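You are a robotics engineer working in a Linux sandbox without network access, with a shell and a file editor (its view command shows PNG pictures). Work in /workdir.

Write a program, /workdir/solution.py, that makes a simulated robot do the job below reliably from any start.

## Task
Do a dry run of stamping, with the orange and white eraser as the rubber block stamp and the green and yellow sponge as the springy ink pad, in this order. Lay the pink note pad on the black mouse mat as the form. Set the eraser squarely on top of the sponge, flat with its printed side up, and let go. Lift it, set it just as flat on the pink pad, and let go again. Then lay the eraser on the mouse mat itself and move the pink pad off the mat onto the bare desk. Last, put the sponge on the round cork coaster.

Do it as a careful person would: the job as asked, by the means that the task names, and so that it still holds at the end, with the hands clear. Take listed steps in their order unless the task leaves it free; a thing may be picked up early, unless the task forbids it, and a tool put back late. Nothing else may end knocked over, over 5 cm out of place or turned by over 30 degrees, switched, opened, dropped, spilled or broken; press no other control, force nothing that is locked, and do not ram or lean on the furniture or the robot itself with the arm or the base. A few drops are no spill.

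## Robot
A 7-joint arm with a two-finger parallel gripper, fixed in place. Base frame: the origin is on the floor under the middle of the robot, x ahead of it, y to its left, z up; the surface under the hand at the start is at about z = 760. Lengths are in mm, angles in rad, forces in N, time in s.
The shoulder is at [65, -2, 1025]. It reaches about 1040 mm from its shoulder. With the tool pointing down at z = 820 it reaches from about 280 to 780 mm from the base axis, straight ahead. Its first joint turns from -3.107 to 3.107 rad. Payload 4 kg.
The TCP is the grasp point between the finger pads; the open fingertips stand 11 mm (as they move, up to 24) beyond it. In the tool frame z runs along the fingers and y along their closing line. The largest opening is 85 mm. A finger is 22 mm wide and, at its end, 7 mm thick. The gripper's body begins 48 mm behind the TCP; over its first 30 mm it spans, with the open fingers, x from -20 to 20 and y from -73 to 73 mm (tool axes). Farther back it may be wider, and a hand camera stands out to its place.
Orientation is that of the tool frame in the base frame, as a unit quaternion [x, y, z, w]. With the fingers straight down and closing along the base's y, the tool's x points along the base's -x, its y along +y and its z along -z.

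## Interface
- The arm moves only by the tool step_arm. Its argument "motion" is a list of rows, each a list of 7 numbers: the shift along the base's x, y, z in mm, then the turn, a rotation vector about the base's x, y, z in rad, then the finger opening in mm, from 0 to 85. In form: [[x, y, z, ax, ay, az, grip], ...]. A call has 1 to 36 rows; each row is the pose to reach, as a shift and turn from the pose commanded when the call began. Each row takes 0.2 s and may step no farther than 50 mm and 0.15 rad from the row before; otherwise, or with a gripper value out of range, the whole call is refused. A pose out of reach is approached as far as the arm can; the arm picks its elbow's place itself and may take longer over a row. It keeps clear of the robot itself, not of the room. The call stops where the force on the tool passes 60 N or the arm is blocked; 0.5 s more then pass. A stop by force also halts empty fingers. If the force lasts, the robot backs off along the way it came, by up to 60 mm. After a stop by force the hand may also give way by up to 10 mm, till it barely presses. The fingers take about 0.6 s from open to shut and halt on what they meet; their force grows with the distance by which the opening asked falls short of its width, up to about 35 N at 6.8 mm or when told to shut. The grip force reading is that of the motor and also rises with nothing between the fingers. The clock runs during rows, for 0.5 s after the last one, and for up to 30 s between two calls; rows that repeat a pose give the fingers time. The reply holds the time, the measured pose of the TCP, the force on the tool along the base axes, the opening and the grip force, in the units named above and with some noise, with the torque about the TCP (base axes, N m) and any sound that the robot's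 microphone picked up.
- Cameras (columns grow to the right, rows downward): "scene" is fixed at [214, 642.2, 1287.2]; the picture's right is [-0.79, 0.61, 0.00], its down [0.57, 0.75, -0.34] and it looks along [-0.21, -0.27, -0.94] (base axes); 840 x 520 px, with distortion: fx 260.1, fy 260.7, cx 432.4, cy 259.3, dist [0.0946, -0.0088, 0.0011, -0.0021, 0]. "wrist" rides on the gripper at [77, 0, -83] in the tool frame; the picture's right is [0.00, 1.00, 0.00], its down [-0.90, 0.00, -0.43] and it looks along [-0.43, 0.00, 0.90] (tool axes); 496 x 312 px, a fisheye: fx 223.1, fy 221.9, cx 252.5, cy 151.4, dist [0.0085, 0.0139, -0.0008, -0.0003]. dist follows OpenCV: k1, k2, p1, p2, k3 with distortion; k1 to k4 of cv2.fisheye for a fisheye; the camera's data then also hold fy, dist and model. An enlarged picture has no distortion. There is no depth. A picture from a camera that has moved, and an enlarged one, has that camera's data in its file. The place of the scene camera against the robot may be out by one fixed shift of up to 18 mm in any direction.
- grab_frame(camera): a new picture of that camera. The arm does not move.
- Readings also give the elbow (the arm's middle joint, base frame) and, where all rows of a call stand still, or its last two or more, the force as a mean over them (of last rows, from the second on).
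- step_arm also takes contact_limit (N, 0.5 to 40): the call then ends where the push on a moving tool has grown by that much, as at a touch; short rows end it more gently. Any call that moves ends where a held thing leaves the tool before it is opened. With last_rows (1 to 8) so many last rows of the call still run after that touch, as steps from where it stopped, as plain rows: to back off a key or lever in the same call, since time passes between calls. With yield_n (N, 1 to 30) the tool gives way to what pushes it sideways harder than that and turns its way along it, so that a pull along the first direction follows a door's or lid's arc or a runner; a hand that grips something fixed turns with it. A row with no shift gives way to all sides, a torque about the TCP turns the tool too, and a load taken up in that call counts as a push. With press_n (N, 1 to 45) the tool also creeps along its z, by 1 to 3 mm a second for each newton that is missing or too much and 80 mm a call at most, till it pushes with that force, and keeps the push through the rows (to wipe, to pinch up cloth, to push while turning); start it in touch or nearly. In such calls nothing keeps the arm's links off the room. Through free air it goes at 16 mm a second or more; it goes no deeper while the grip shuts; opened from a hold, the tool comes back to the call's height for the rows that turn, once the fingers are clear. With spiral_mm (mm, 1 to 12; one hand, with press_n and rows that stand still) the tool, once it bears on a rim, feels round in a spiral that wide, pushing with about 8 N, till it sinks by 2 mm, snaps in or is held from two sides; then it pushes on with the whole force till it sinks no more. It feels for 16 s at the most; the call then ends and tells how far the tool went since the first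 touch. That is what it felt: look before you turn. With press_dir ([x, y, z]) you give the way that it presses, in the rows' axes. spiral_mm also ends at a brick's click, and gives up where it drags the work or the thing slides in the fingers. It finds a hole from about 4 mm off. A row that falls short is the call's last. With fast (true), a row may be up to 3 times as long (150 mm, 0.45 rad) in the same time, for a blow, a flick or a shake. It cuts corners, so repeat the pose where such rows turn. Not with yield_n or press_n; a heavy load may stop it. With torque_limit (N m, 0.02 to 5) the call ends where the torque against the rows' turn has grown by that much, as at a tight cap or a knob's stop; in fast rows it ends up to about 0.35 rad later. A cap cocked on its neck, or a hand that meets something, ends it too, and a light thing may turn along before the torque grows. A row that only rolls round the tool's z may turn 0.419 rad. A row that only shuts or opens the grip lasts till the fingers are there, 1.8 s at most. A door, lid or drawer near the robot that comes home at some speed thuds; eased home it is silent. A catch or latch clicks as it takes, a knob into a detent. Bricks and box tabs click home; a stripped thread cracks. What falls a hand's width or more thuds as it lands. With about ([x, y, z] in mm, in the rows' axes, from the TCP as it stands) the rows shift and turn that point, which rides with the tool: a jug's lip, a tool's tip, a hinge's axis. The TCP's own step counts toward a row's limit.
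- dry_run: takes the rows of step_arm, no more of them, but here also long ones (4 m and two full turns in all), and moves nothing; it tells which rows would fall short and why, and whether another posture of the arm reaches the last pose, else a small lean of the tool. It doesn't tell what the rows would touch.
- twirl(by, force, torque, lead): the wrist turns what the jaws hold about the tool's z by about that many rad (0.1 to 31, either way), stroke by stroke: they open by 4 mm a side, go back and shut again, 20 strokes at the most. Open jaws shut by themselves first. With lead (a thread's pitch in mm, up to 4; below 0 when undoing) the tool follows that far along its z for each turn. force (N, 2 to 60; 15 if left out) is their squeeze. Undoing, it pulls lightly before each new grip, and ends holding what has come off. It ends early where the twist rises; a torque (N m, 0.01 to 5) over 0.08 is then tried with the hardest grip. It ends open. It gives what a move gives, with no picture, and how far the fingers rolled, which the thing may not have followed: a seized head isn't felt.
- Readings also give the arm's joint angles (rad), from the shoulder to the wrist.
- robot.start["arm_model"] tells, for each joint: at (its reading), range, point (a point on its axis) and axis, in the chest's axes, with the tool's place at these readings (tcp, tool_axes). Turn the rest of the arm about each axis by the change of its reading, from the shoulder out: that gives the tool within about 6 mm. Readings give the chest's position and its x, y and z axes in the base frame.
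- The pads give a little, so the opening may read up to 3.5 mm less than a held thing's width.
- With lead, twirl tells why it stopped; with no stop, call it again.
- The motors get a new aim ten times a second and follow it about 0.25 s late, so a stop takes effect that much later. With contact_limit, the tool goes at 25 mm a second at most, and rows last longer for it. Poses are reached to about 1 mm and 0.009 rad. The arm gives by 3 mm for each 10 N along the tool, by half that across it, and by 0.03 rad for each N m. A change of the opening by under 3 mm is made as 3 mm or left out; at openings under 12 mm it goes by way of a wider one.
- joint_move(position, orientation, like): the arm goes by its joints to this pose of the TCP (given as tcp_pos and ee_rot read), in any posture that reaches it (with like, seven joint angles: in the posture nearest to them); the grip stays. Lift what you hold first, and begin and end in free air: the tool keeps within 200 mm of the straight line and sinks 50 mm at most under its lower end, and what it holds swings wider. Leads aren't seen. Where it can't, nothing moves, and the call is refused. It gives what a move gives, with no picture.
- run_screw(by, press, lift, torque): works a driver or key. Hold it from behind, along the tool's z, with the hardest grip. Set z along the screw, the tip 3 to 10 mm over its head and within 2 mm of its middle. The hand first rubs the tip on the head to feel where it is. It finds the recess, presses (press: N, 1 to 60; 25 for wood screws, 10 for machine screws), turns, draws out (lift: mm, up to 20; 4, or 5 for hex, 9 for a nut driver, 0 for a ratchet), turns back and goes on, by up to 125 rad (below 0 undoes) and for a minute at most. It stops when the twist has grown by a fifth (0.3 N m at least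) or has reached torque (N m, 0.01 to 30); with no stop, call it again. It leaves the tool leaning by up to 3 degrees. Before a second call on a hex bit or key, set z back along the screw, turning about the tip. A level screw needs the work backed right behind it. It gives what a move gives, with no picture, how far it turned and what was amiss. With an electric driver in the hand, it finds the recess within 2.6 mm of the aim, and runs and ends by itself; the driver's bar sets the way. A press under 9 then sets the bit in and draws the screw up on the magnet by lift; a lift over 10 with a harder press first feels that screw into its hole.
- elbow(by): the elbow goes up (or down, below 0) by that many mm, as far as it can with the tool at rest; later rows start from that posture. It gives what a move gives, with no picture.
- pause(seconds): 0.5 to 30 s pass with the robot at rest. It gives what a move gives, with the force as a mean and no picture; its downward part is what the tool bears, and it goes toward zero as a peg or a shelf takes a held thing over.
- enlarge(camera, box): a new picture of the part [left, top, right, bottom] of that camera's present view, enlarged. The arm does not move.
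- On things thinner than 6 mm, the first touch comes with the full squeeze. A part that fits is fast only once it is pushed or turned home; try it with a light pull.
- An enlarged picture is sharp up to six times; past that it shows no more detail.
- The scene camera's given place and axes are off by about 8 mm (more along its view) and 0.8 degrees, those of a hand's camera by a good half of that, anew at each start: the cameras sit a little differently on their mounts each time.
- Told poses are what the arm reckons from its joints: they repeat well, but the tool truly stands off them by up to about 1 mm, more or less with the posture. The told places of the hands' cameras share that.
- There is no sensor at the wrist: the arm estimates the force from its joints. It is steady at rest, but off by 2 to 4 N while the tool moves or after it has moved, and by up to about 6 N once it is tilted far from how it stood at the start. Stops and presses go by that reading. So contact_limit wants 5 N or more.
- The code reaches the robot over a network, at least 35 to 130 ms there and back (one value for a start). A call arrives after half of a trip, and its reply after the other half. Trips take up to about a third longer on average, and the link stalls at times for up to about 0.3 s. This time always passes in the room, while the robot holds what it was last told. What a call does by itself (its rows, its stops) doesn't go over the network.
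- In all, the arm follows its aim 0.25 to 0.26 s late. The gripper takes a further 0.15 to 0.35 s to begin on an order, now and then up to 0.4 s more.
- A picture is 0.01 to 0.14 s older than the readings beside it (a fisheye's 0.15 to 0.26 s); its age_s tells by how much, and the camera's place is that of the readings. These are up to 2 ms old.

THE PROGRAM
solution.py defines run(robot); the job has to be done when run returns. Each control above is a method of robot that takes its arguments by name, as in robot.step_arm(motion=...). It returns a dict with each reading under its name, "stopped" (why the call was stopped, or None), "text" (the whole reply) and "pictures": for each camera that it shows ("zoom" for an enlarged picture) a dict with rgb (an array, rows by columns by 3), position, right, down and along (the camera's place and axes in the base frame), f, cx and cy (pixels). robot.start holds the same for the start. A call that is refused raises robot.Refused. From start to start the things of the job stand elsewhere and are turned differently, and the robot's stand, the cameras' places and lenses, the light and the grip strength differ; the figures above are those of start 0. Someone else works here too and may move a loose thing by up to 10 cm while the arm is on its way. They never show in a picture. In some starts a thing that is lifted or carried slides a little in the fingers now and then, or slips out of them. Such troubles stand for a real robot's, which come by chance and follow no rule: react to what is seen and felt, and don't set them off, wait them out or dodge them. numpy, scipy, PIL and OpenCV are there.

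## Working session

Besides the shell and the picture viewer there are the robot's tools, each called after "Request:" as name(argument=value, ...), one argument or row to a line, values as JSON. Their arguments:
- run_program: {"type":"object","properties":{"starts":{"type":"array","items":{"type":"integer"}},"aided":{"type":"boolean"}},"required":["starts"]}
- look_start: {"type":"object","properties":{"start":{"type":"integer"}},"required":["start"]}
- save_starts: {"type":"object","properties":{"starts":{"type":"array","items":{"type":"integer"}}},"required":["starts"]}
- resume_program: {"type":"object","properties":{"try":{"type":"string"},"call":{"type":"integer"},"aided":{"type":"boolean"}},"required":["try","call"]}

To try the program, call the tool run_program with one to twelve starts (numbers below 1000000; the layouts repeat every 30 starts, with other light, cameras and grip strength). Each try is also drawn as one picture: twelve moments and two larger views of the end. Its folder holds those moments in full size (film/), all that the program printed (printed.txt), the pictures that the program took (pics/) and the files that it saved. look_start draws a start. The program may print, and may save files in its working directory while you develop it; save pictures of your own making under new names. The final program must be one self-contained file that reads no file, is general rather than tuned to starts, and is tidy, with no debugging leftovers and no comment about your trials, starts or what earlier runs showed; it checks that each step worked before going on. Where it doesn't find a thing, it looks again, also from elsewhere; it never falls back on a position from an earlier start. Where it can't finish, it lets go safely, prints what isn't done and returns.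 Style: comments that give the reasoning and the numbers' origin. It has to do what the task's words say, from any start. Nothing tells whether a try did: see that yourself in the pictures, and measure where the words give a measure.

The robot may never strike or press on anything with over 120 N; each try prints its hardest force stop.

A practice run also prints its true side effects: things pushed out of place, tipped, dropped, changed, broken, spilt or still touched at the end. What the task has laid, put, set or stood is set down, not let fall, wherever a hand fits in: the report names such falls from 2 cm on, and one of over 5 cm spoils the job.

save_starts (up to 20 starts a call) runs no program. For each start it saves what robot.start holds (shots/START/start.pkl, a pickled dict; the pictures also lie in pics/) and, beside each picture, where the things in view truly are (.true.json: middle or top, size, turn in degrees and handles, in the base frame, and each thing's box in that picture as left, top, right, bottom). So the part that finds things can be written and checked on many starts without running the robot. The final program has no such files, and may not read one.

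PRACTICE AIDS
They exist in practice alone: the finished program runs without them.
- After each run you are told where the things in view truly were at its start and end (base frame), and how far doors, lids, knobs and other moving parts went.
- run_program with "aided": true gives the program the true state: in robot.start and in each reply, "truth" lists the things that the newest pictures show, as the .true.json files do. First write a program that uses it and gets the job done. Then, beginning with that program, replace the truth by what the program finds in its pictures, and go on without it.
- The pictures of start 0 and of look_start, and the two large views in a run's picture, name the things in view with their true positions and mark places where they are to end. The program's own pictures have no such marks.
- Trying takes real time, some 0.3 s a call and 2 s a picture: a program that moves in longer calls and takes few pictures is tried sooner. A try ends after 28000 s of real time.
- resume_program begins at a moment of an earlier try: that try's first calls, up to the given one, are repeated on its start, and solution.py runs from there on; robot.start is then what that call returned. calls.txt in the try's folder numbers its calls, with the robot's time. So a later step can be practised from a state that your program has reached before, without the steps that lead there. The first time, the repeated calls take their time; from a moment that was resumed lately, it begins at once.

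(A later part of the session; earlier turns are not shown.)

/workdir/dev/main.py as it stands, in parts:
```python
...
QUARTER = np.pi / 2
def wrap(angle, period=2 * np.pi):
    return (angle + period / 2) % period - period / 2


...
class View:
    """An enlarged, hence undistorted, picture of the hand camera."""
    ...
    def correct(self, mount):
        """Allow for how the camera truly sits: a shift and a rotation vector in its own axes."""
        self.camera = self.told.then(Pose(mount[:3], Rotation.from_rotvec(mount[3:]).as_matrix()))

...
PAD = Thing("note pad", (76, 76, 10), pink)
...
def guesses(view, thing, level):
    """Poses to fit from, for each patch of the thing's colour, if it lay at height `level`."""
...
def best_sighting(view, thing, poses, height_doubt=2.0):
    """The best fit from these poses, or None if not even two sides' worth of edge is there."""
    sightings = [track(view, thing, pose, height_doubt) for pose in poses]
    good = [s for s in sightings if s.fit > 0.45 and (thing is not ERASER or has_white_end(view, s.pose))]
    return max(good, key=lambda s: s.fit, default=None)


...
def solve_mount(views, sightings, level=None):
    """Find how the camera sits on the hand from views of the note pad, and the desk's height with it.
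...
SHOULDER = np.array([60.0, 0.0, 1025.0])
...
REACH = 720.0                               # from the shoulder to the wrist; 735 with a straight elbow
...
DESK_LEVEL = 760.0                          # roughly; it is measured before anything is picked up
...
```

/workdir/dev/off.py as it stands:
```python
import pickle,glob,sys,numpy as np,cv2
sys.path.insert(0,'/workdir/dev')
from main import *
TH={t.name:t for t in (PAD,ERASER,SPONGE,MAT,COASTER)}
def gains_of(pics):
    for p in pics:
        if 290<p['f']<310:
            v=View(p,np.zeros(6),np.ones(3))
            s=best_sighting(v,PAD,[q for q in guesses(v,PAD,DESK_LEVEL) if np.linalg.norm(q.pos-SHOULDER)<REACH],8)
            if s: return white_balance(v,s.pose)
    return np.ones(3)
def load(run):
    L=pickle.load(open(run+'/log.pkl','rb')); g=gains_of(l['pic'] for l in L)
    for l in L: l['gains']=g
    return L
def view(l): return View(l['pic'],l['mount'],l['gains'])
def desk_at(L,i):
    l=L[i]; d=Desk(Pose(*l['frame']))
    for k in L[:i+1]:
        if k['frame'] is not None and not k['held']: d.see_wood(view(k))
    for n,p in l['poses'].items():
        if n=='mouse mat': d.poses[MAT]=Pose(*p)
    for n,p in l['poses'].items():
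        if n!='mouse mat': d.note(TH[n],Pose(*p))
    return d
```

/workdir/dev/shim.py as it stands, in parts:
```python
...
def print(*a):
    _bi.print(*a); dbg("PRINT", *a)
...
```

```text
truly, at the start (base frame, mm): sticky notes middle [349.0, 398.0, 765.0], turned 46.0 degrees; mouse mat middle [646.0, 303.0, 761.0], turned -46.0 degrees; eraser middle [264.0, 511.0, 766.0], turned -11.0 degrees; sponge middle [735.0, 311.0, 779.0]; plywood desk top [636.0, 495.0, 760.0], turned -45.0 degrees; coaster middle [105.0, 744.0, 763.0], turned -38.0 degrees; down key middle [397.0, 464.0, 785.0], slid to -0.0 (shut 0.0, open 4.0); right key middle [411.0, 451.0, 785.0], slid to -0.0 (shut 0.0, open 4.0); left key middle [384.0, 477.0, 785.0], slid to -0.0 (shut 0.0, open 4.0); second ctrl key middle [365.0, 496.0, 785.0], slid to -0.0 (shut 0.0, open 4.0); number pad zero key middle [435.0, 427.0, 785.0], slid to -0.0 (shut 0.0, open 4.0); up key middle [411.0, 478.0, 786.0], slid to -0.0 (shut 0.0, open 4.0); menu key middle [348.0, 512.0, 785.0], slid to -0.0 (shut 0.0, open 4.0); number pad one key middle [441.0, 448.0, 786.0], slid to -0.0 (shut 0.0, open 4.0); number pad dot key middle [455.0, 407.0, 785.0], slid to -0.0 (shut 0.0, open 4.0); number pad two key middle [455.0, 434.0, 786.0], slid to -0.0 (shut 0.0, open 4.0)
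truly, at the end (base frame, mm): sticky notes middle [389.0, 382.0, 765.0], turned 45.0 degrees; mouse mat middle [646.0, 303.0, 761.0], turned -46.0 degrees; eraser middle [667.0, 272.0, 769.0], turned -44.0 degrees; sponge middle [109.0, 744.0, 782.0]; plywood desk top [636.0, 495.0, 760.0], turned -45.0 degrees; coaster middle [104.0, 744.0, 763.0], turned -38.0 degrees; right mouse button middle [600.0, 344.0, 789.0], slid to -0.0 (shut 0.0, open 1.0); scroll wheel middle [589.0, 354.0, 786.0], turned to -0.0 degrees (shut 0.0, open 360.0); computer mouse middle [568.0, 329.0, 783.0], turned -45.0 degrees; left mouse button middle [578.0, 364.0, 789.0], slid to -0.0 (shut 0.0, open 1.0); forward thumb button middle [552.0, 358.0, 784.0], slid to -0.0 (shut 0.0, open 1.0); number pad enter key middle [476.0, 401.0, 786.0], slid to -0.0 (shut 0.0, open 4.0); number pad plus key middle [502.0, 428.0, 788.0], slid to -0.0 (shut 0.0, open 4.0); number pad minus key middle [522.0, 448.0, 790.0], slid to -0.0 (shut 0.0, open 4.0); lock key middle [539.0, 466.0, 791.0], slid to -0.0 (shut 0.0, open 4.0); monitor power button middle [741.0, 482.0, 945.0], slid to -0.0 (shut 0.0, open 2.0)
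truly, parts that move: down key slides from 0 (shut) to 4 (open) mm: -0 at the start, -0 to -0 on the way, -0 at the end; right key slides from 0 (shut) to 4 (open) mm: -0 at the start, -0 to -0 on the way, -0 at the end; left key slides from 0 (shut) to 4 (open) mm: -0 at the start, -0 to -0 on the way, -0 at the end; second ctrl key slides from 0 (shut) to 4 (open) mm: -0 at the start, -0 to -0 on the way, -0 at the end; number pad zero key slides from 0 (shut) to 4 (open) mm: -0 at the start, -0 to -0 on the way, -0 at the end; up key slides from 0 (shut) to 4 (open) mm: -0 at the start, -0 to -0 on the way, -0 at the end; menu key slides from 0 (shut) to 4 (open) mm: -0 at the start, -0 to -0 on the way, -0 at the end; number pad one key slides from 0 (shut) to 4 (open) mm: -0 at the start, -0 to -0 on the way, -0 at the end
Done.

start 199: the program ran to its end; ended at 296 s after 147 calls; force stops 0; side effects: none; picture: runs/040_start199/film.png
truly, at the start (base frame, mm): sticky notes middle [350.0, 350.0, 765.0], turned -45.0 degrees; mouse mat middle [611.0, 268.0, 761.0], turned -46.0 degrees; eraser middle [256.0, 460.0, 766.0], turned -58.0 degrees; sponge middle [700.0, 276.0, 779.0]; plywood desk top [601.0, 460.0, 760.0], turned -45.0 degrees; coaster middle [34.0, 691.0, 763.0], turned -134.0 degrees; left key middle [348.0, 442.0, 785.0], slid to -0.0 (shut 0.0, open 4.0); down key middle [362.0, 429.0, 785.0], slid to -0.0 (shut 0.0, open 4.0); second ctrl key middle [330.0, 461.0, 785.0], slid to -0.0 (shut 0.0, open 4.0); right key middle [376.0, 416.0, 785.0], slid to -0.0 (shut 0.0, open 4.0); menu key middle [313.0, 477.0, 785.0], slid to -0.0 (shut 0.0, open 4.0); up key middle [375.0, 442.0, 786.0], slid to -0.0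 (shut 0.0, open 4.0); number pad zero key middle [399.0, 392.0, 785.0], slid to -0.0 (shut 0.0, open 4.0); second shift key middle [333.0, 484.0, 786.0], slid to -0.0 (shut 0.0, open 4.0); fn key middle [296.0, 494.0, 785.0], slid to -0.0 (shut 0.0, open 4.0); number pad one key middle [406.0, 412.0, 786.0], slid to -0.0 (shut 0.0, open 4.0)
truly, at the end (base frame, mm): sticky notes middle [354.0, 349.0, 765.0], turned -45.0 degrees; mouse mat middle [611.0, 268.0, 761.0], turned -46.0 degrees; eraser middle [637.0, 236.0, 769.0], turned -45.0 degrees; sponge middle [39.0, 691.0, 782.0]; plywood desk top [601.0, 460.0, 760.0], turned -45.0 degrees; coaster middle [34.0, 691.0, 763.0], turned -134.0 degrees; right mouse button middle [565.0, 309.0, 789.0], slid to -0.0 (shut 0.0, open 1.0); scroll wheel middle [553.0, 319.0, 786.0], turned to -0.0 degrees (shut 0.0, open 360.0); computer mouse middle [533.0, 294.0, 783.0], turned -45.0 degrees; left mouse button middle [542.0, 329.0, 789.0], slid to -0.0 (shut 0.0, open 1.0); forward thumb button middle [517.0, 323.0, 784.0], slid to -0.0 (shut 0.0, open 1.0); number pad plus key middle [467.0, 393.0, 788.0], slid to -0.0 (shut 0.0, open 4.0); number pad enter key middle [440.0, 366.0, 786.0], slid to -0.0 (shut 0.0, open 4.0); number pad minus key middle [487.0, 413.0, 790.0], slid to -0.0 (shut 0.0, open 4.0); lock key middle [504.0, 430.0, 791.0], slid to -0.0 (shut 0.0, open 4.0); computer glass door middle [834.0, 225.0, 996.0], turned to 0.0 degrees (shut 0.0, open 48.0)
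truly, parts that move: left key slides from 0 (shut) to 4 (open) mm: -0 at the start, -0 to -0 on the way, -0 at the end; down key slides from 0 (shut) to 4 (open) mm: -0 at the start, -0 to -0 on the way, -0 at the end; second ctrl key slides from 0 (shut) to 4 (open) mm: -0 at the start, -0 to -0 on the way, -0 at the end; right key slides from 0 (shut) to 4 (open) mm: -0 at the start, -0 to -0 on the way, -0 at the end; menu key slides from 0 (shut) to 4 (open) mm: -0 at the start, -0 to -0 on the way, -0 at the end; up key slides from 0 (shut) to 4 (open) mm: -0 at the start, -0 to -0 on the way, -0 at the end; number pad zero key slides from 0 (shut) to 4 (open) mm: -0 at the start, -0 to -0 on the way, -0 at the end; second shift key slides from 0 (shut) to 4 (open) mm: -0 at the start, -0 to -0 on the way, -0 at the end
Mishap: the note pad did not lie still while the camera was calibrated
Done.
```

```bash
cd /workdir; cat dev/rel.py; cat dev/t22.py | head -30; for s in 190 191 199; do head -24 runs/040_start$s/calls.txt | cut -c1-110; echo; done | head -60
```

```text
"""Montage of the pictures taken right after each release."""
import sys, glob, cv2, numpy as np
rows=[]
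for d in sys.argv[2:]:
    calls=[l.split() for l in open(d+'/calls.txt')]
    t=[float(c[1]) for c in calls]; k=[c[3][:2] for c in calls]
    pics=sorted(glob.glob(d+'/pics/*zoom.png')); n=-1; got=[]
    for i in range(len(k)):
        if k[i]!='en': continue
        n+=1
        if i>4 and k[i-1]==k[i-2]==k[i-3]=='st' and 1.75<t[i-1]-t[i-2]<2.45 and 0.75<t[i-2]-t[i-3]<2.1 and t[i]>45:
            im=cv2.imread(pics[n]); h,w=im.shape[:2]
            im=cv2.resize(im[int(.05*h):int(.75*h),int(.15*w):int(.85*w)],(170,170),interpolation=cv2.INTER_AREA)
            im=(255*(im/255.)**0.75).astype(np.uint8)
            cv2.putText(im,f"{d[-3:]} {t[i]:.0f}s",(3,14),0,0.45,(255,255,0),1); got.append(im)
    rows.append(got)
m=max(map(len,rows))
cv2.imwrite(sys.argv[1],np.vstack([np.hstack(r+[np.zeros((170,170,3),np.uint8)]*(m-len(r))) for r in rows]))
print([len(r) for r in rows])
import sys,json; sys.path.insert(0,'/workdir/dev')
from off import *
def raw(run):
    for f in sorted(glob.glob(run+'/pics/*zoom.png')):
        j=json.load(open(f[:-4]+'.json')); j['rgb']=cv2.imread(f)[...,::-1]; j['file']=f
        yield j
def pics(run):
    g=gains_of(raw(run))
    for j in raw(run): yield j['file'],j,g
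1 1.8 s step_arm
2 2.6 s elbow
3 8.0 s step_arm
4 8.0 s enlarge
5 10.0 s step_arm
6 10.1 s enlarge
7 11.8 s elbow
8 16.2 s step_arm
9 16.3 s enlarge
10 22.5 s step_arm
11 22.6 s enlarge
12 25.9 s elbow
13 29.7 s step_arm
14 29.7 s enlarge
15 31.3 s step_arm
16 37.7 s step_arm
17 39.4 s step_arm
18 41.0 s step_arm
19 41.0 s enlarge
20 43.7 s step_arm
21 45.6 s step_arm
22 45.7 s enlarge
23 47.2 s step_arm
24 47.2 s enlarge

1 3.0 s step_arm
2 7.2 s step_arm
3 7.3 s enlarge
4 9.2 s step_arm
5 9.3 s enlarge
6 13.6 s step_arm
7 13.7 s enlarge
8 20.0 s step_arm
9 20.1 s enlarge
10 23.7 s elbow
11 27.5 s step_arm
12 27.6 s enlarge
13 29.3 s step_arm
14 32.9 s step_arm
15 34.7 s step_arm
16 36.6 s step_arm
17 36.7 s enlarge
18 39.8 s step_arm
19 41.8 s step_arm
20 41.9 s enlarge
21 43.9 s step_arm
22 44.0 s enlarge
23 48.1 s step_arm
24 48.2 s enlarge

1 2.0 s step_arm
2 6.9 s step_arm
3 7.0 s enlarge
4 8.6 s step_arm
5 8.7 s enlarge
6 13.1 s step_arm
7 13.2 s enlarge
8 19.6 s step_arm
9 19.7 s enlarge
10 22.9 s elbow
```

```bash
cd /workdir; python3 dev/rel.py dev/v.png runs/040_start18[89] runs/040_start19[0-3]; python3 dev/rel.py dev/v2.png runs/040_start19[4-9]
```

```text
[6, 5, 7, 7, 6, 6]
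[6, 6, 6, 7, 6, 7]
```

View /workdir/dev/v.png

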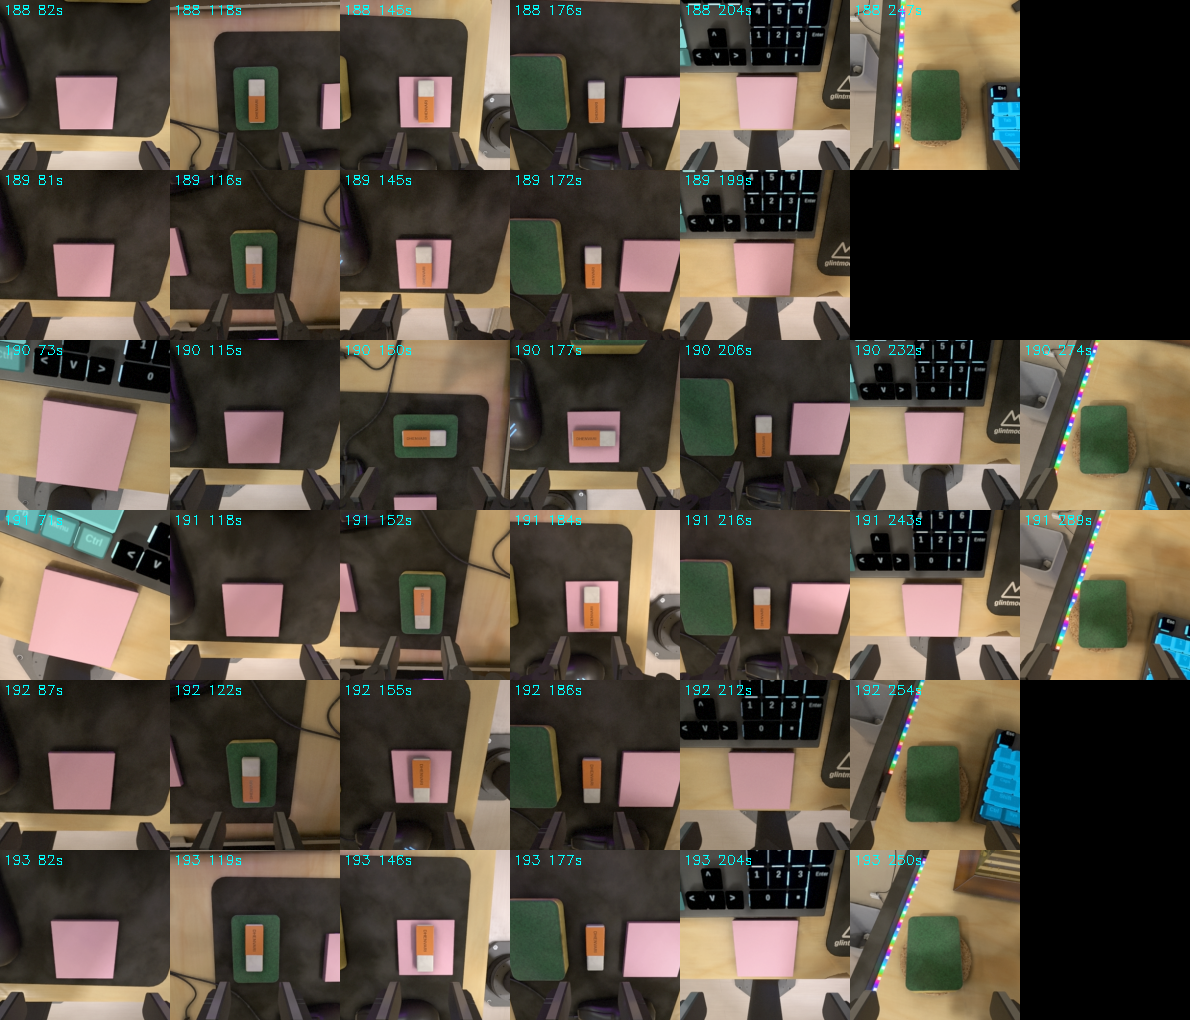

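View /workdir/dev/v2.png

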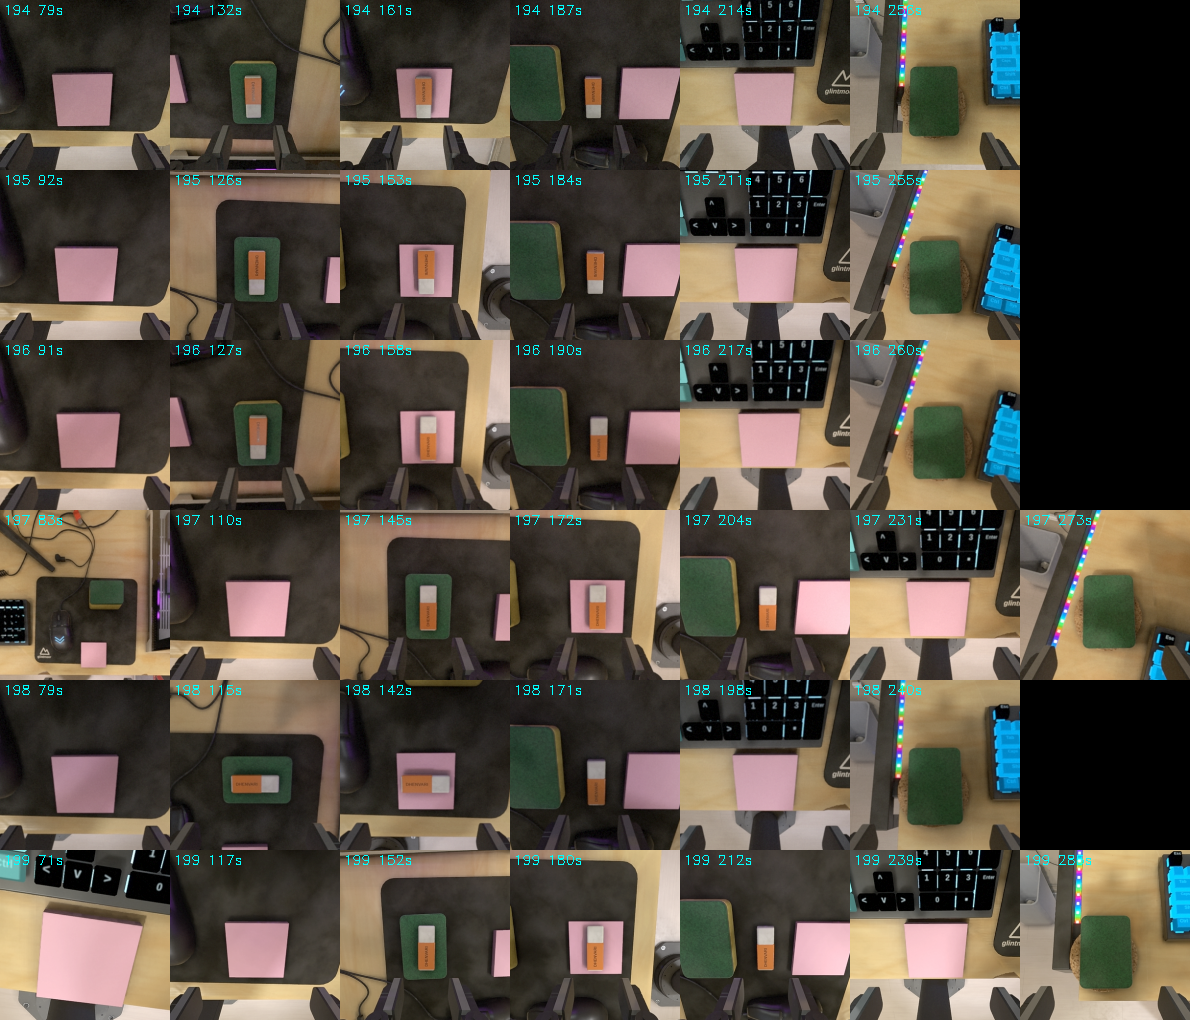

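```bash
cd /workdir; cat > dev/t32.py <<'E'
import sys,json,itertools; sys.path.insert(0,'/workdir/dev')
from off import *
def raw(run):
    for f in sorted(glob.glob(run+'/pics/*zoom.png')):
        j=json.load(open(f[:-4]+'.json')); j['rgb']=cv2.imread(f)[...,::-1]; j['file']=f
        yield j
for run in sys.argv[1:]:
    g=gains_of(raw(run)); print(run)
    P=[p for p in itertools.islice(raw(run),14)]
    V=[];S=[]
    for p in P:
        v=View(p,np.zeros(6),g)
        s=best_sighting(v,PAD,[q for q in guesses(v,PAD,DESK_LEVEL) if np.linalg.norm(q.pos-SHOULDER)<REACH],8)
        if s and p['f']>450: V.append(v);S.append(s)
    print(' narrow views',len(V))
    if len(V)>=8:
        m,pad,e=solve_mount(V[4:8],S[4:8],760); print(' 2nd: err',round(e,2),np.round(pad.pos,1))
        print(' 1st: err',round(solve_mount(V[:4],S[:4],760)[2],2))
        for v,s in zip(V,S):
            v.correct(m); s2=best_sighting(v,PAD,guesses(v,PAD,760),0)
            print('   ',np.round(s2.pose.pos,1),round(np.degrees(wrap(s2.pose.yaw,QUARTER)),1),round(s2.fit,2))
E
python3 dev/t32.py runs/040_start190 runs/040_start191 runs/040_start199
```

```text
runs/040_start190
 narrow views 8
 2nd: err 0.18 [361.7 404.4 760. ]
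 1st: err 4.59
    [385.4 386.1 760. ] -44.8 1.0
    [361.6 404.7 760. ] 44.7 1.0
    [361.7 404.7 760. ] 44.8 1.0
    [361.7 404.5 760. ] 44.9 1.0
    [361.8 404.5 760. ] 44.9 1.0
    [361.6 404.5 760. ] 44.8 0.86
    [361.9 404.4 760. ] 44.9 1.0
    [361.6 404.5 760. ] 44.9 1.0
runs/040_start191
 narrow views 8
 2nd: err 0.26 [258.8 437.7 760. ]
 1st: err 12.0
    [286.9 394.1 760. ] -42.0 1.0
    [287.4 393.8 760. ] -42.0 1.0
    [287.1 393.8 760. ] -42.1 0.98
    [259.5 437.8 760. ] -39.0 1.0
    [258.7 437.6 760. ] -38.8 1.0
    [259.  437.6 760. ] -38.9 1.0
    [259.  437.5 760. ] -38.8 0.97
    [258.7 438.1 760. ] -38.9 0.98
runs/040_start199
 narrow views 8
 2nd: err 0.16 [325.6 369.5 760. ]
 1st: err 7.7
    [349.8 350.8 760. ] 44.9 1.0
    [349.6 350.7 760. ] 44.9 1.0
    [350.  350.8 760. ] 44.8 1.0
    [325.5 369.6 760. ] -44.5 1.0
    [325.6 369.5 760. ] -44.4 0.98
    [325.7 369.5 760. ] -44.4 0.98
    [325.5 369.3 760. ] -44.5 1.0
    [325.8 369.7 760. ] -44.5 1.0
```

```bash
cd /workdir; md5sum solution.py
```

```text
94d2f39791a39dc99f9dd2a614c19f31  solution.py
```

Request:
run_program(
  starts=[200,201,202,203,204,205,206,207,208,209,210,211],
  aided=false,
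)

```text
start 200: the program ran to its end; ended at 277 s after 138 calls; force stops 0; side effects: none; picture: runs/041_start200/film.png
truly, at the start (base frame, mm): sticky notes middle [350.0, 350.0, 765.0], turned -45.0 degrees; mouse mat middle [611.0, 268.0, 761.0], turned -46.0 degrees; eraser middle [193.0, 514.0, 766.0], turned -43.0 degrees; sponge middle [700.0, 276.0, 779.0]; plywood desk top [601.0, 460.0, 760.0], turned -45.0 degrees; coaster middle [226.0, 865.0, 763.0], turned 48.0 degrees; number pad zero key middle [400.0, 392.0, 785.0], slid to -0.0 (shut 0.0, open 4.0); number pad dot key middle [420.0, 372.0, 785.0], slid to -0.0 (shut 0.0, open 4.0); right key middle [376.0, 415.0, 785.0], slid to -0.0 (shut 0.0, open 4.0); number pad enter key middle [440.0, 366.0, 786.0], slid to -0.0 (shut 0.0, open 4.0); number pad two key middle [420.0, 399.0, 786.0], slid to -0.0 (shut 0.0, open 4.0); down key middle [362.0, 429.0, 785.0], slid to -0.0 (shut 0.0, open 4.0); number pad three key middle [433.0, 386.0, 786.0], slid to -0.0 (shut 0.0, open 4.0); number pad one key middle [406.0, 412.0, 786.0], slid to -0.0 (shut 0.0, open 4.0); left key middle [349.0, 442.0, 785.0], slid to -0.0 (shut 0.0, open 4.0); up key middle [375.0, 442.0, 786.0], slid to -0.0 (shut 0.0, open 4.0)
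truly, at the end (base frame, mm): sticky notes middle [355.0, 347.0, 765.0], turned -45.0 degrees; mouse mat middle [611.0, 268.0, 761.0], turned -46.0 degrees; eraser middle [637.0, 235.0, 769.0], turned -45.0 degrees; sponge middle [232.0, 864.0, 782.0]; plywood desk top [601.0, 460.0, 760.0], turned -45.0 degrees; coaster middle [226.0, 865.0, 763.0], turned 48.0 degrees; right mouse button middle [565.0, 309.0, 789.0], slid to -0.0 (shut 0.0, open 1.0); scroll wheel middle [554.0, 319.0, 786.0], turned to -0.0 degrees (shut 0.0, open 360.0); computer mouse middle [533.0, 294.0, 783.0], turned -45.0 degrees; left mouse button middle [542.0, 329.0, 789.0], slid to -0.0 (shut 0.0, open 1.0); forward thumb button middle [517.0, 323.0, 784.0], slid to -0.0 (shut 0.0, open 1.0); number pad plus key middle [467.0, 393.0, 788.0], slid to -0.0 (shut 0.0, open 4.0); number pad enter key middle [440.0, 366.0, 786.0], slid to -0.0 (shut 0.0, open 4.0); number pad minus key middle [487.0, 413.0, 790.0], slid to -0.0 (shut 0.0, open 4.0); lock key middle [504.0, 430.0, 791.0], slid to -0.0 (shut 0.0, open 4.0); computer glass door middle [834.0, 225.0, 996.0], turned to 0.0 degrees (shut 0.0, open 48.0)
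truly, parts that move: number pad zero key slides from 0 (shut) to 4 (open) mm: -0 at the start, -0 to -0 on the way, -0 at the end; number pad dot key slides from 0 (shut) to 4 (open) mm: -0 at the start, -0 to -0 on the way, -0 at the end; right key slides from 0 (shut) to 4 (open) mm: -0 at the start, -0 to -0 on the way, -0 at the end; number pad enter key slides from 0 (shut) to 4 (open) mm: -0 at the start, -0 to -0 on the way, -0 at the end; number pad two key slides from 0 (shut) to 4 (open) mm: -0 at the start, -0 to -0 on the way, -0 at the end; down key slides from 0 (shut) to 4 (open) mm: -0 at the start, -0 to -0 on the way, -0 at the end; number pad three key slides from 0 (shut) to 4 (open) mm: -0 at the start, -0 to -0 on the way, -0 at the end; number pad one key slides from 0 (shut) to 4 (open) mm: -0 at the start, -0 to -0 on the way, -0 at the end
Mishap: the eraser is no longer where it was
Done.

start 201: the program ran to its end; ended at 261 s after 132 calls; force stops 0; side effects: none; picture: runs/041_start201/film.png
truly, at the start (base frame, mm): sticky notes middle [279.0, 350.0, 765.0], turned -45.0 degrees; mouse mat middle [540.0, 268.0, 761.0], turned -46.0 degrees; eraser middle [191.0, 431.0, 766.0], turned -45.0 degrees; sponge middle [629.0, 276.0, 779.0]; plywood desk top [530.0, 460.0, 760.0], turned -45.0 degrees; coaster middle [4.0, 716.0, 763.0], turned 41.0 degrees; computer mouse middle [462.0, 294.0, 783.0], turned -45.0 degrees; right mouse button middle [494.0, 309.0, 789.0], slid to -0.0 (shut 0.0, open 1.0); back thumb button middle [436.0, 311.0, 784.0], slid to -0.0 (shut 0.0, open 1.0); scroll wheel middle [483.0, 319.0, 786.0], turned to -0.0 degrees (shut 0.0, open 360.0); left mouse button middle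 [471.0, 329.0, 789.0], slid to -0.0 (shut 0.0, open 1.0); forward thumb button middle [446.0, 323.0, 784.0], slid to -0.0 (shut 0.0, open 1.0); computer glass door middle [764.0, 225.0, 996.0], turned to 0.0 degrees (shut 0.0, open 48.0); number pad enter key middle [369.0, 366.0, 786.0], slid to -0.0 (shut 0.0, open 4.0); number pad plus key middle [396.0, 393.0, 788.0], slid to -0.0 (shut 0.0, open 4.0); number pad dot key middle [349.0, 372.0, 785.0], slid to -0.0 (shut 0.0, open 4.0)
truly, at the end (base frame, mm): sticky notes middle [284.0, 349.0, 765.0], turned -45.0 degrees; mouse mat middle [540.0, 268.0, 761.0], turned -46.0 degrees; eraser middle [559.0, 242.0, 769.0], turned 135.0 degrees; sponge middle [9.0, 717.0, 782.0]; plywood desk top [530.0, 460.0, 760.0], turned -45.0 degrees; coaster middle [4.0, 716.0, 763.0], turned 41.0 degrees; right mouse button middle [494.0, 309.0, 789.0], slid to -0.0 (shut 0.0, open 1.0); scroll wheel middle [483.0, 319.0, 786.0], turned to -0.0 degrees (shut 0.0, open 360.0); computer mouse middle [462.0, 294.0, 783.0], turned -45.0 degrees; left mouse button middle [471.0, 329.0, 789.0], slid to -0.0 (shut 0.0, open 1.0); back thumb button middle [436.0, 311.0, 784.0], slid to -0.0 (shut 0.0, open 1.0); forward thumb button middle [446.0, 323.0, 784.0], slid to -0.0 (shut 0.0, open 1.0); number pad plus key middle [396.0, 393.0, 788.0], slid to -0.0 (shut 0.0, open 4.0); number pad enter key middle [369.0, 366.0, 786.0], slid to -0.0 (shut 0.0, open 4.0); number pad minus key middle [416.0, 413.0, 790.0], slid to -0.0 (shut 0.0, open 4.0); lock key middle [433.0, 430.0, 791.0], slid to -0.0 (shut 0.0, open 4.0)
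truly, parts that move: right mouse button slides from 0 (shut) to 1 (open) mm: -0 at the start, -0 to -0 on the way, -0 at the end; back thumb button slides from 0 (shut) to 1 (open) mm: -0 at the start, -0 to -0 on the way, -0 at the end; scroll wheel turns from 0 (shut) to 360 (open) degrees: -0 at the start, -0 to -0 on the way, -0 at the end; left mouse button slides from 0 (shut) to 1 (open) mm: -0 at the start, -0 to -0 on the way, -0 at the end; forward thumb button slides from 0 (shut) to 1 (open) mm: -0 at the start, -0 to -0 on the way, -0 at the end; computer glass door turns from 0 (shut) to 48 (open) degrees: 0 at the start, 0 to 0 on the way, 0 at the end; number pad enter key slides from 0 (shut) to 4 (open) mm: -0 at the start, -0 to -0 on the way, -0 at the end; number pad plus key slides from 0 (shut) to 4 (open) mm: -0 at the start, -0 to -0 on the way, -0 at the end
Done.

start 202: the program ran to its end; ended at 277 s after 145 calls; force stops 0; side effects: none; picture: runs/041_start202/film.png
truly, at the start (base frame, mm): sticky notes middle [445.0, 50.0, 765.0], turned -90.0 degrees; mouse mat middle [571.0, -193.0, 761.0], turned -91.0 degrees; eraser middle [428.0, 311.0, 766.0], turned 34.0 degrees; sponge middle [640.0, -250.0, 779.0]; plywood desk top [700.0, -50.0, 760.0], turned -90.0 degrees; coaster middle [478.0, 510.0, 763.0], turned -96.0 degrees; left mouse button middle [566.0, -101.0, 789.0], slid to -0.0 (shut 0.0, open 1.0); right mouse button middle [568.0, -131.0, 789.0], slid to -0.0 (shut 0.0, open 1.0); number pad plus key middle [558.0, -3.0, 788.0], slid to -0.0 (shut 0.0, open 4.0); number pad enter key middle [520.0, -3.0, 786.0], slid to -0.0 (shut 0.0, open 4.0); number pad minus key middle [586.0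, -2.0, 790.0], slid to -0.0 (shut 0.0, open 4.0); monitor power button middle [765.0, -134.0, 945.0], slid to -0.0 (shut 0.0, open 2.0); computer mouse middle [535.0, -119.0, 783.0], turned -90.0 degrees; number pad six key middle [548.0, 16.0, 787.0], slid to -0.0 (shut 0.0, open 4.0); number pad nine key middle [567.0, 17.0, 788.0], slid to -0.0 (shut 0.0, open 4.0); lock key middle [610.0, -2.0, 791.0], slid to -0.0 (shut 0.0, open 4.0)
truly, at the end (base frame, mm): sticky notes middle [446.0, 46.0, 765.0], turned -89.0 degrees; mouse mat middle [572.0, -193.0, 761.0], turned -91.0 degrees; eraser middle [565.0, -231.0, 769.0], turned -90.0 degrees; sponge middle [478.0, 508.0, 782.0]; plywood desk top [700.0, -50.0, 760.0], turned -90.0 degrees; coaster middle [478.0, 510.0, 763.0], turned -96.0 degrees; right mouse button middle [568.0, -131.0, 789.0], slid to -0.0 (shut 0.0, open 1.0); scroll wheel middle [567.0, -116.0, 786.0], turned to -0.0 degrees (shut 0.0, open 360.0); computer mouse middle [535.0, -119.0, 783.0], turned -90.0 degrees; left mouse button middle [566.0, -101.0, 789.0], slid to -0.0 (shut 0.0, open 1.0); forward thumb button middle [544.0, -87.0, 784.0], slid to -0.0 (shut 0.0, open 1.0); number pad enter key middle [520.0, -3.0, 786.0], slid to -0.0 (shut 0.0, open 4.0); number pad plus key middle [558.0, -3.0, 788.0], slid to -0.0 (shut 0.0, open 4.0); number pad minus key middle [586.0, -2.0, 790.0], slid to -0.0 (shut 0.0, open 4.0); lock key middle [610.0, -2.0, 791.0], slid to -0.0 (shut 0.0, open 4.0); number pad three key middle [529.0, 16.0, 786.0], slid to -0.0 (shut 0.0, open 4.0)
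truly, parts that move: left mouse button slides from 0 (shut) to 1 (open) mm: -0 at the start, -0 to -0 on the way, -0 at the end; right mouse button slides from 0 (shut) to 1 (open) mm: -0 at the start, -0 to -0 on the way, -0 at the end; number pad plus key slides from 0 (shut) to 4 (open) mm: -0 at the start, -0 to -0 on the way, -0 at the end; number pad enter key slides from 0 (shut) to 4 (open) mm: -0 at the start, -0 to -0 on the way, -0 at the end; number pad minus key slides from 0 (shut) to 4 (open) mm: -0 at the start, -0 to -0 on the way, -0 at the end; monitor power button slides from 0 (shut) to 2 (open) mm: -0 at the start, -0 to -0 on the way, -0 at the end; number pad six key slides from 0 (shut) to 4 (open) mm: -0 at the start, -0 to -0 on the way, -0 at the end; number pad nine key slides from 0 (shut) to 4 (open) mm: -0 at the start, -0 to -0 on the way, -0 at the end
Mishap: stopped in row 9: the held thing left the tool; the commanded pose is now the measured one
Done.

start 203: the program ran to its end; ended at 280 s after 144 calls; force stops 0; side effects: none; picture: runs/041_start203/film.png
truly, at the start (base frame, mm): sticky notes middle [314.0, 456.0, 765.0], turned -45.0 degrees; mouse mat middle [575.0, 374.0, 761.0], turned -46.0 degrees; eraser middle [211.0, 546.0, 766.0], turned -136.0 degrees; sponge middle [665.0, 382.0, 779.0]; plywood desk top [565.0, 566.0, 760.0], turned -45.0 degrees; coaster middle [77.0, 866.0, 763.0], turned -136.0 degrees; second alt key middle [243.0, 617.0, 785.0], slid to -0.0 (shut 0.0, open 4.0); fn key middle [260.0, 600.0, 785.0], slid to -0.0 (shut 0.0, open 4.0); menu key middle [277.0, 583.0, 785.0], slid to -0.0 (shut 0.0, open 4.0); space key middle [192.0, 667.0, 785.0], slid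 to -0.0 (shut 0.0, open 4.0); second ctrl key middle [294.0, 567.0, 785.0], slid to -0.0 (shut 0.0, open 4.0); dot key middle [258.0, 629.0, 786.0], slid to -0.0 (shut 0.0, open 4.0); left key middle [313.0, 548.0, 785.0], slid to -0.0 (shut 0.0, open 4.0); comma key middle [245.0, 642.0, 786.0], slid to -0.0 (shut 0.0, open 4.0); slash key middle [272.0, 615.0, 786.0], slid to -0.0 (shut 0.0, open 4.0); m key middle [231.0, 655.0, 786.0], slid to -0.0 (shut 0.0, open 4.0)
truly, at the end (base frame, mm): sticky notes middle [320.0, 456.0, 765.0], turned -45.0 degrees; mouse mat middle [576.0, 374.0, 761.0], turned -46.0 degrees; eraser middle [601.0, 341.0, 769.0], turned 135.0 degrees; sponge middle [81.0, 866.0, 782.0]; plywood desk top [565.0, 566.0, 760.0], turned -45.0 degrees; coaster middle [77.0, 866.0, 763.0], turned -136.0 degrees; right mouse button middle [529.0, 415.0, 789.0], slid to -0.0 (shut 0.0, open 1.0); scroll wheel middle [518.0, 425.0, 786.0], turned to -0.0 degrees (shut 0.0, open 360.0); computer mouse middle [498.0, 400.0, 783.0], turned -45.0 degrees; left mouse button middle [507.0, 435.0, 789.0], slid to -0.0 (shut 0.0, open 1.0); forward thumb button middle [481.0, 429.0, 784.0], slid to -0.0 (shut 0.0, open 1.0); number pad enter key middle [405.0, 472.0, 786.0], slid to -0.0 (shut 0.0, open 4.0); number pad plus key middle [431.0, 499.0, 788.0], slid to -0.0 (shut 0.0, open 4.0); number pad minus key middle [451.0, 519.0, 790.0], slid to -0.0 (shut 0.0, open 4.0); computer glass door middle [799.0, 331.0, 996.0], turned to 0.0 degrees (shut 0.0, open 48.0); lock key middle [468.0, 537.0, 791.0], slid to -0.0 (shut 0.0, open 4.0)
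truly, parts that move: second alt key slides from 0 (shut) to 4 (open) mm: -0 at the start, -0 to -0 on the way, -0 at the end; fn key slides from 0 (shut) to 4 (open) mm: -0 at the start, -0 to -0 on the way, -0 at the end; menu key slides from 0 (shut) to 4 (open) mm: -0 at the start, -0 to -0 on the way, -0 at the end; space key slides from 0 (shut) to 4 (open) mm: -0 at the start, -0 to -0 on the way, -0 at the end; second ctrl key slides from 0 (shut) to 4 (open) mm: -0 at the start, -0 to -0 on the way, -0 at the end; dot key slides from 0 (shut) to 4 (open) mm: -0 at the start, -0 to -0 on the way, -0 at the end; left key slides from 0 (shut) to 4 (open) mm: -0 at the start, -0 to -0 on the way, -0 at the end; comma key slides from 0 (shut) to 4 (open) mm: -0 at the start, -0 to -0 on the way, -0 at the end
Mishap: the eraser is no longer where it was
Mishap: the note pad is no longer where it was
Done.

start 204: the program ran to its end; ended at 247 s after 130 calls; force stops 0; side effects: none; picture: runs/041_start204/film.png
truly, at the start (base frame, mm): sticky notes middle [315.0, 315.0, 765.0], turned -45.0 degrees; mouse mat middle [575.0, 233.0, 761.0], turned -46.0 degrees; eraser middle [176.0, 422.0, 766.0], turned -156.0 degrees; sponge middle [665.0, 241.0, 779.0]; plywood desk top [566.0, 424.0, 760.0], turned -45.0 degrees; coaster middle [60.0, 675.0, 763.0], turned -45.0 degrees; space key middle [192.0, 525.0, 785.0], slid to -0.0 (shut 0.0, open 4.0); alt key middle [141.0, 575.0, 785.0], slid to -0.0 (shut 0.0, open 4.0); v key middle [190.0, 554.0, 786.0], slid to -0.0 (shut 0.0, open 4.0); b key middle [204.0, 540.0, 786.0], slid to -0.0 (shut 0.0, open 4.0); c key middle [177.0, 567.0, 786.0], slid to -0.0 (shut 0.0,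 open 4.0); sys key middle [124.0, 592.0, 785.0], slid to -0.0 (shut 0.0, open 4.0); n key middle [218.0, 527.0, 786.0], slid to -0.0 (shut 0.0, open 4.0); x key middle [163.0, 580.0, 786.0], slid to -0.0 (shut 0.0, open 4.0); m key middle [231.0, 514.0, 786.0], slid to -0.0 (shut 0.0, open 4.0); z key middle [149.0, 594.0, 786.0], slid to -0.0 (shut 0.0, open 4.0)
truly, at the end (base frame, mm): sticky notes middle [322.0, 313.0, 765.0], turned -45.0 degrees; mouse mat middle [576.0, 233.0, 761.0], turned -46.0 degrees; eraser middle [626.0, 176.0, 769.0], turned -44.0 degrees; sponge middle [58.0, 678.0, 782.0]; plywood desk top [566.0, 424.0, 760.0], turned -45.0 degrees; coaster middle [60.0, 675.0, 763.0], turned -45.0 degrees; right mouse button middle [529.0, 274.0, 789.0], slid to -0.0 (shut 0.0, open 1.0); scroll wheel middle [518.0, 284.0, 786.0], turned to -0.0 degrees (shut 0.0, open 360.0); computer mouse middle [498.0, 258.0, 783.0], turned -45.0 degrees; left mouse button middle [507.0, 294.0, 789.0], slid to -0.0 (shut 0.0, open 1.0); back thumb button middle [471.0, 276.0, 784.0], slid to -0.0 (shut 0.0, open 1.0); forward thumb button middle [481.0, 288.0, 784.0], slid to -0.0 (shut 0.0, open 1.0); computer glass door middle [799.0, 190.0, 996.0], turned to 0.0 degrees (shut 0.0, open 48.0); number pad plus key middle [431.0, 358.0, 788.0], slid to -0.0 (shut 0.0, open 4.0); number pad enter key middle [405.0, 330.0, 786.0], slid to -0.0 (shut 0.0, open 4.0); number pad minus key middle [451.0, 378.0, 790.0], slid to -0.0 (shut 0.0, open 4.0)
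truly, parts that move: space key slides from 0 (shut) to 4 (open) mm: -0 at the start, -0 to -0 on the way, -0 at the end; alt key slides from 0 (shut) to 4 (open) mm: -0 at the start, -0 to -0 on the way, -0 at the end; v key slides from 0 (shut) to 4 (open) mm: -0 at the start, -0 to -0 on the way, -0 at the end; b key slides from 0 (shut) to 4 (open) mm: -0 at the start, -0 to -0 on the way, -0 at the end; c key slides from 0 (shut) to 4 (open) mm: -0 at the start, -0 to -0 on the way, -0 at the end; sys key slides from 0 (shut) to 4 (open) mm: -0 at the start, -0 to -0 on the way, -0 at the end; n key slides from 0 (shut) to 4 (open) mm: -0 at the start, -0 to -0 on the way, -0 at the end; x key slides from 0 (shut) to 4 (open) mm: -0 at the start, -0 to -0 on the way, -0 at the end
Done.

start 205: the program ran to its end; ended at 370 s after 198 calls; force stops 0; side effects: none; picture: runs/041_start205/film.png
truly, at the start (base frame, mm): sticky notes middle [350.0, 421.0, 765.0], turned -45.0 degrees; mouse mat middle [611.0, 339.0, 761.0], turned -46.0 degrees; eraser middle [262.0, 484.0, 766.0], turned 10.0 degrees; sponge middle [700.0, 346.0, 779.0]; plywood desk top [601.0, 530.0, 760.0], turned -45.0 degrees; coaster middle [56.0, 769.0, 763.0], turned -48.0 degrees; left key middle [349.0, 513.0, 785.0], slid to -0.0 (shut 0.0, open 4.0); second ctrl key middle [330.0, 531.0, 785.0], slid to -0.0 (shut 0.0, open 4.0); down key middle [362.0, 499.0, 785.0], slid to -0.0 (shut 0.0, open 4.0); menu key middle [313.0, 548.0, 785.0], slid to -0.0 (shut 0.0, open 4.0); right key middle [376.0, 486.0, 785.0], slid to -0.0 (shut 0.0, open 4.0); fn key middle [296.0, 564.0, 785.0], slid to -0.0 (shut 0.0, open 4.0); number pad zero key middle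 [400.0, 463.0, 785.0], slid to -0.0 (shut 0.0, open 4.0); second shift key middle [333.0, 555.0, 786.0], slid to -0.0 (shut 0.0, open 4.0); up key middle [375.0, 513.0, 786.0], slid to -0.0 (shut 0.0, open 4.0); second alt key middle [279.0, 581.0, 785.0], slid to -0.0 (shut 0.0, open 4.0)
truly, at the end (base frame, mm): sticky notes middle [351.0, 419.0, 765.0], turned -44.0 degrees; mouse mat middle [611.0, 339.0, 761.0], turned -46.0 degrees; eraser middle [636.0, 305.0, 769.0], turned -44.0 degrees; sponge middle [58.0, 768.0, 782.0]; plywood desk top [601.0, 530.0, 760.0], turned -45.0 degrees; coaster middle [56.0, 769.0, 763.0], turned -48.0 degrees; right mouse button middle [565.0, 380.0, 789.0], slid to -0.0 (shut 0.0, open 1.0); scroll wheel middle [554.0, 390.0, 786.0], turned to -0.0 degrees (shut 0.0, open 360.0); computer mouse middle [533.0, 364.0, 783.0], turned -45.0 degrees; left mouse button middle [542.0, 400.0, 789.0], slid to -0.0 (shut 0.0, open 1.0); forward thumb button middle [517.0, 394.0, 784.0], slid to -0.0 (shut 0.0, open 1.0); number pad enter key middle [441.0, 437.0, 786.0], slid to -0.0 (shut 0.0, open 4.0); number pad plus key middle [468.0, 464.0, 788.0], slid to -0.0 (shut 0.0, open 4.0); number pad minus key middle [488.0, 485.0, 790.0], slid to -0.0 (shut 0.0, open 4.0); computer glass door middle [834.0, 295.0, 996.0], turned to 0.0 degrees (shut 0.0, open 48.0); lock key middle [505.0, 502.0, 791.0], slid to -0.0 (shut 0.0, open 4.0)
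truly, parts that move: left key slides from 0 (shut) to 4 (open) mm: -0 at the start, -0 to -0 on the way, -0 at the end; second ctrl key slides from 0 (shut) to 4 (open) mm: -0 at the start, -0 to -0 on the way, -0 at the end; down key slides from 0 (shut) to 4 (open) mm: -0 at the start, -0 to -0 on the way, -0 at the end; menu key slides from 0 (shut) to 4 (open) mm: -0 at the start, -0 to -0 on the way, -0 at the end; right key slides from 0 (shut) to 4 (open) mm: -0 at the start, -0 to -0 on the way, -0 at the end; fn key slides from 0 (shut) to 4 (open) mm: -0 at the start, -0 to -0 on the way, -0 at the end; number pad zero key slides from 0 (shut) to 4 (open) mm: -0 at the start, -0 to -0 on the way, -0 at the end; second shift key slides from 0 (shut) to 4 (open) mm: -0 at the start, -0 to -0 on the way, -0 at the end
Mishap: the eraser is no longer where it was
Mishap: the eraser is no longer where it was
Mishap: the eraser is no longer where it was
Mishap: the eraser is no longer where it was
Mishap: the eraser does not lie as it should on the sponge
Mishap: stopped in row 19: the held thing left the tool; the commanded pose is now the measured one
Done.

start 206: the program ran to its end; ended at 252 s after 131 calls; force stops 0; side effects: none; picture: runs/041_start206/film.png
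truly, at the start (base frame, mm): sticky notes middle [315.0, 315.0, 765.0], turned -45.0 degrees; mouse mat middle [576.0, 233.0, 761.0], turned -46.0 degrees; eraser middle [243.0, 373.0, 766.0], turned 147.0 degrees; sponge middle [665.0, 240.0, 779.0]; plywood desk top [566.0, 424.0, 760.0], turned -45.0 degrees; coaster middle [150.0, 789.0, 763.0], turned 137.0 degrees; space key middle [192.0, 525.0, 785.0], slid to -0.0 (shut 0.0, open 4.0); second alt key middle [243.0, 475.0, 785.0], slid to -0.0 (shut 0.0, open 4.0); n key middle [218.0, 527.0, 786.0], slid to -0.0 (shut 0.0, open 4.0); b key middle [204.0, 540.0, 786.0], slid to -0.0 (shut 0.0, open 4.0); m key middle [231.0, 514.0, 786.0], slid to -0.0 (shut 0.0, open 4.0); v key middle [191.0, 554.0, 786.0], slid to -0.0 (shut 0.0, open 4.0); comma key middle [245.0, 500.0, 786.0], slid to -0.0 (shut 0.0, open 4.0); c key middle [177.0, 567.0, 786.0], slid to -0.0 (shut 0.0, open 4.0); alt key middle [141.0, 575.0, 785.0], slid to -0.0 (shut 0.0, open 4.0); fn key middle [260.0, 458.0, 785.0], slid to -0.0 (shut 0.0, open 4.0)
truly, at the end (base frame, mm): sticky notes middle [317.0, 314.0, 765.0], turned -44.0 degrees; mouse mat middle [576.0, 233.0, 761.0], turned -46.0 degrees; eraser middle [600.0, 201.0, 769.0], turned -45.0 degrees; sponge middle [157.0, 791.0, 782.0]; plywood desk top [566.0, 424.0, 760.0], turned -45.0 degrees; coaster middle [150.0, 789.0, 763.0], turned 137.0 degrees; right mouse button middle [530.0, 274.0, 789.0], slid to -0.0 (shut 0.0, open 1.0); scroll wheel middle [518.0, 284.0, 786.0], turned to -0.0 degrees (shut 0.0, open 360.0); computer mouse middle [498.0, 258.0, 783.0], turned -45.0 degrees; left mouse button middle [507.0, 294.0, 789.0], slid to -0.0 (shut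 0.0, open 1.0); forward thumb button middle [482.0, 288.0, 784.0], slid to -0.0 (shut 0.0, open 1.0); number pad plus key middle [432.0, 357.0, 788.0], slid to -0.0 (shut 0.0, open 4.0); number pad enter key middle [405.0, 330.0, 786.0], slid to -0.0 (shut 0.0, open 4.0); number pad minus key middle [452.0, 378.0, 790.0], slid to -0.0 (shut 0.0, open 4.0); lock key middle [468.0, 395.0, 791.0], slid to -0.0 (shut 0.0, open 4.0); monitor power button middle [671.0, 411.0, 945.0], slid to -0.0 (shut 0.0, open 2.0)
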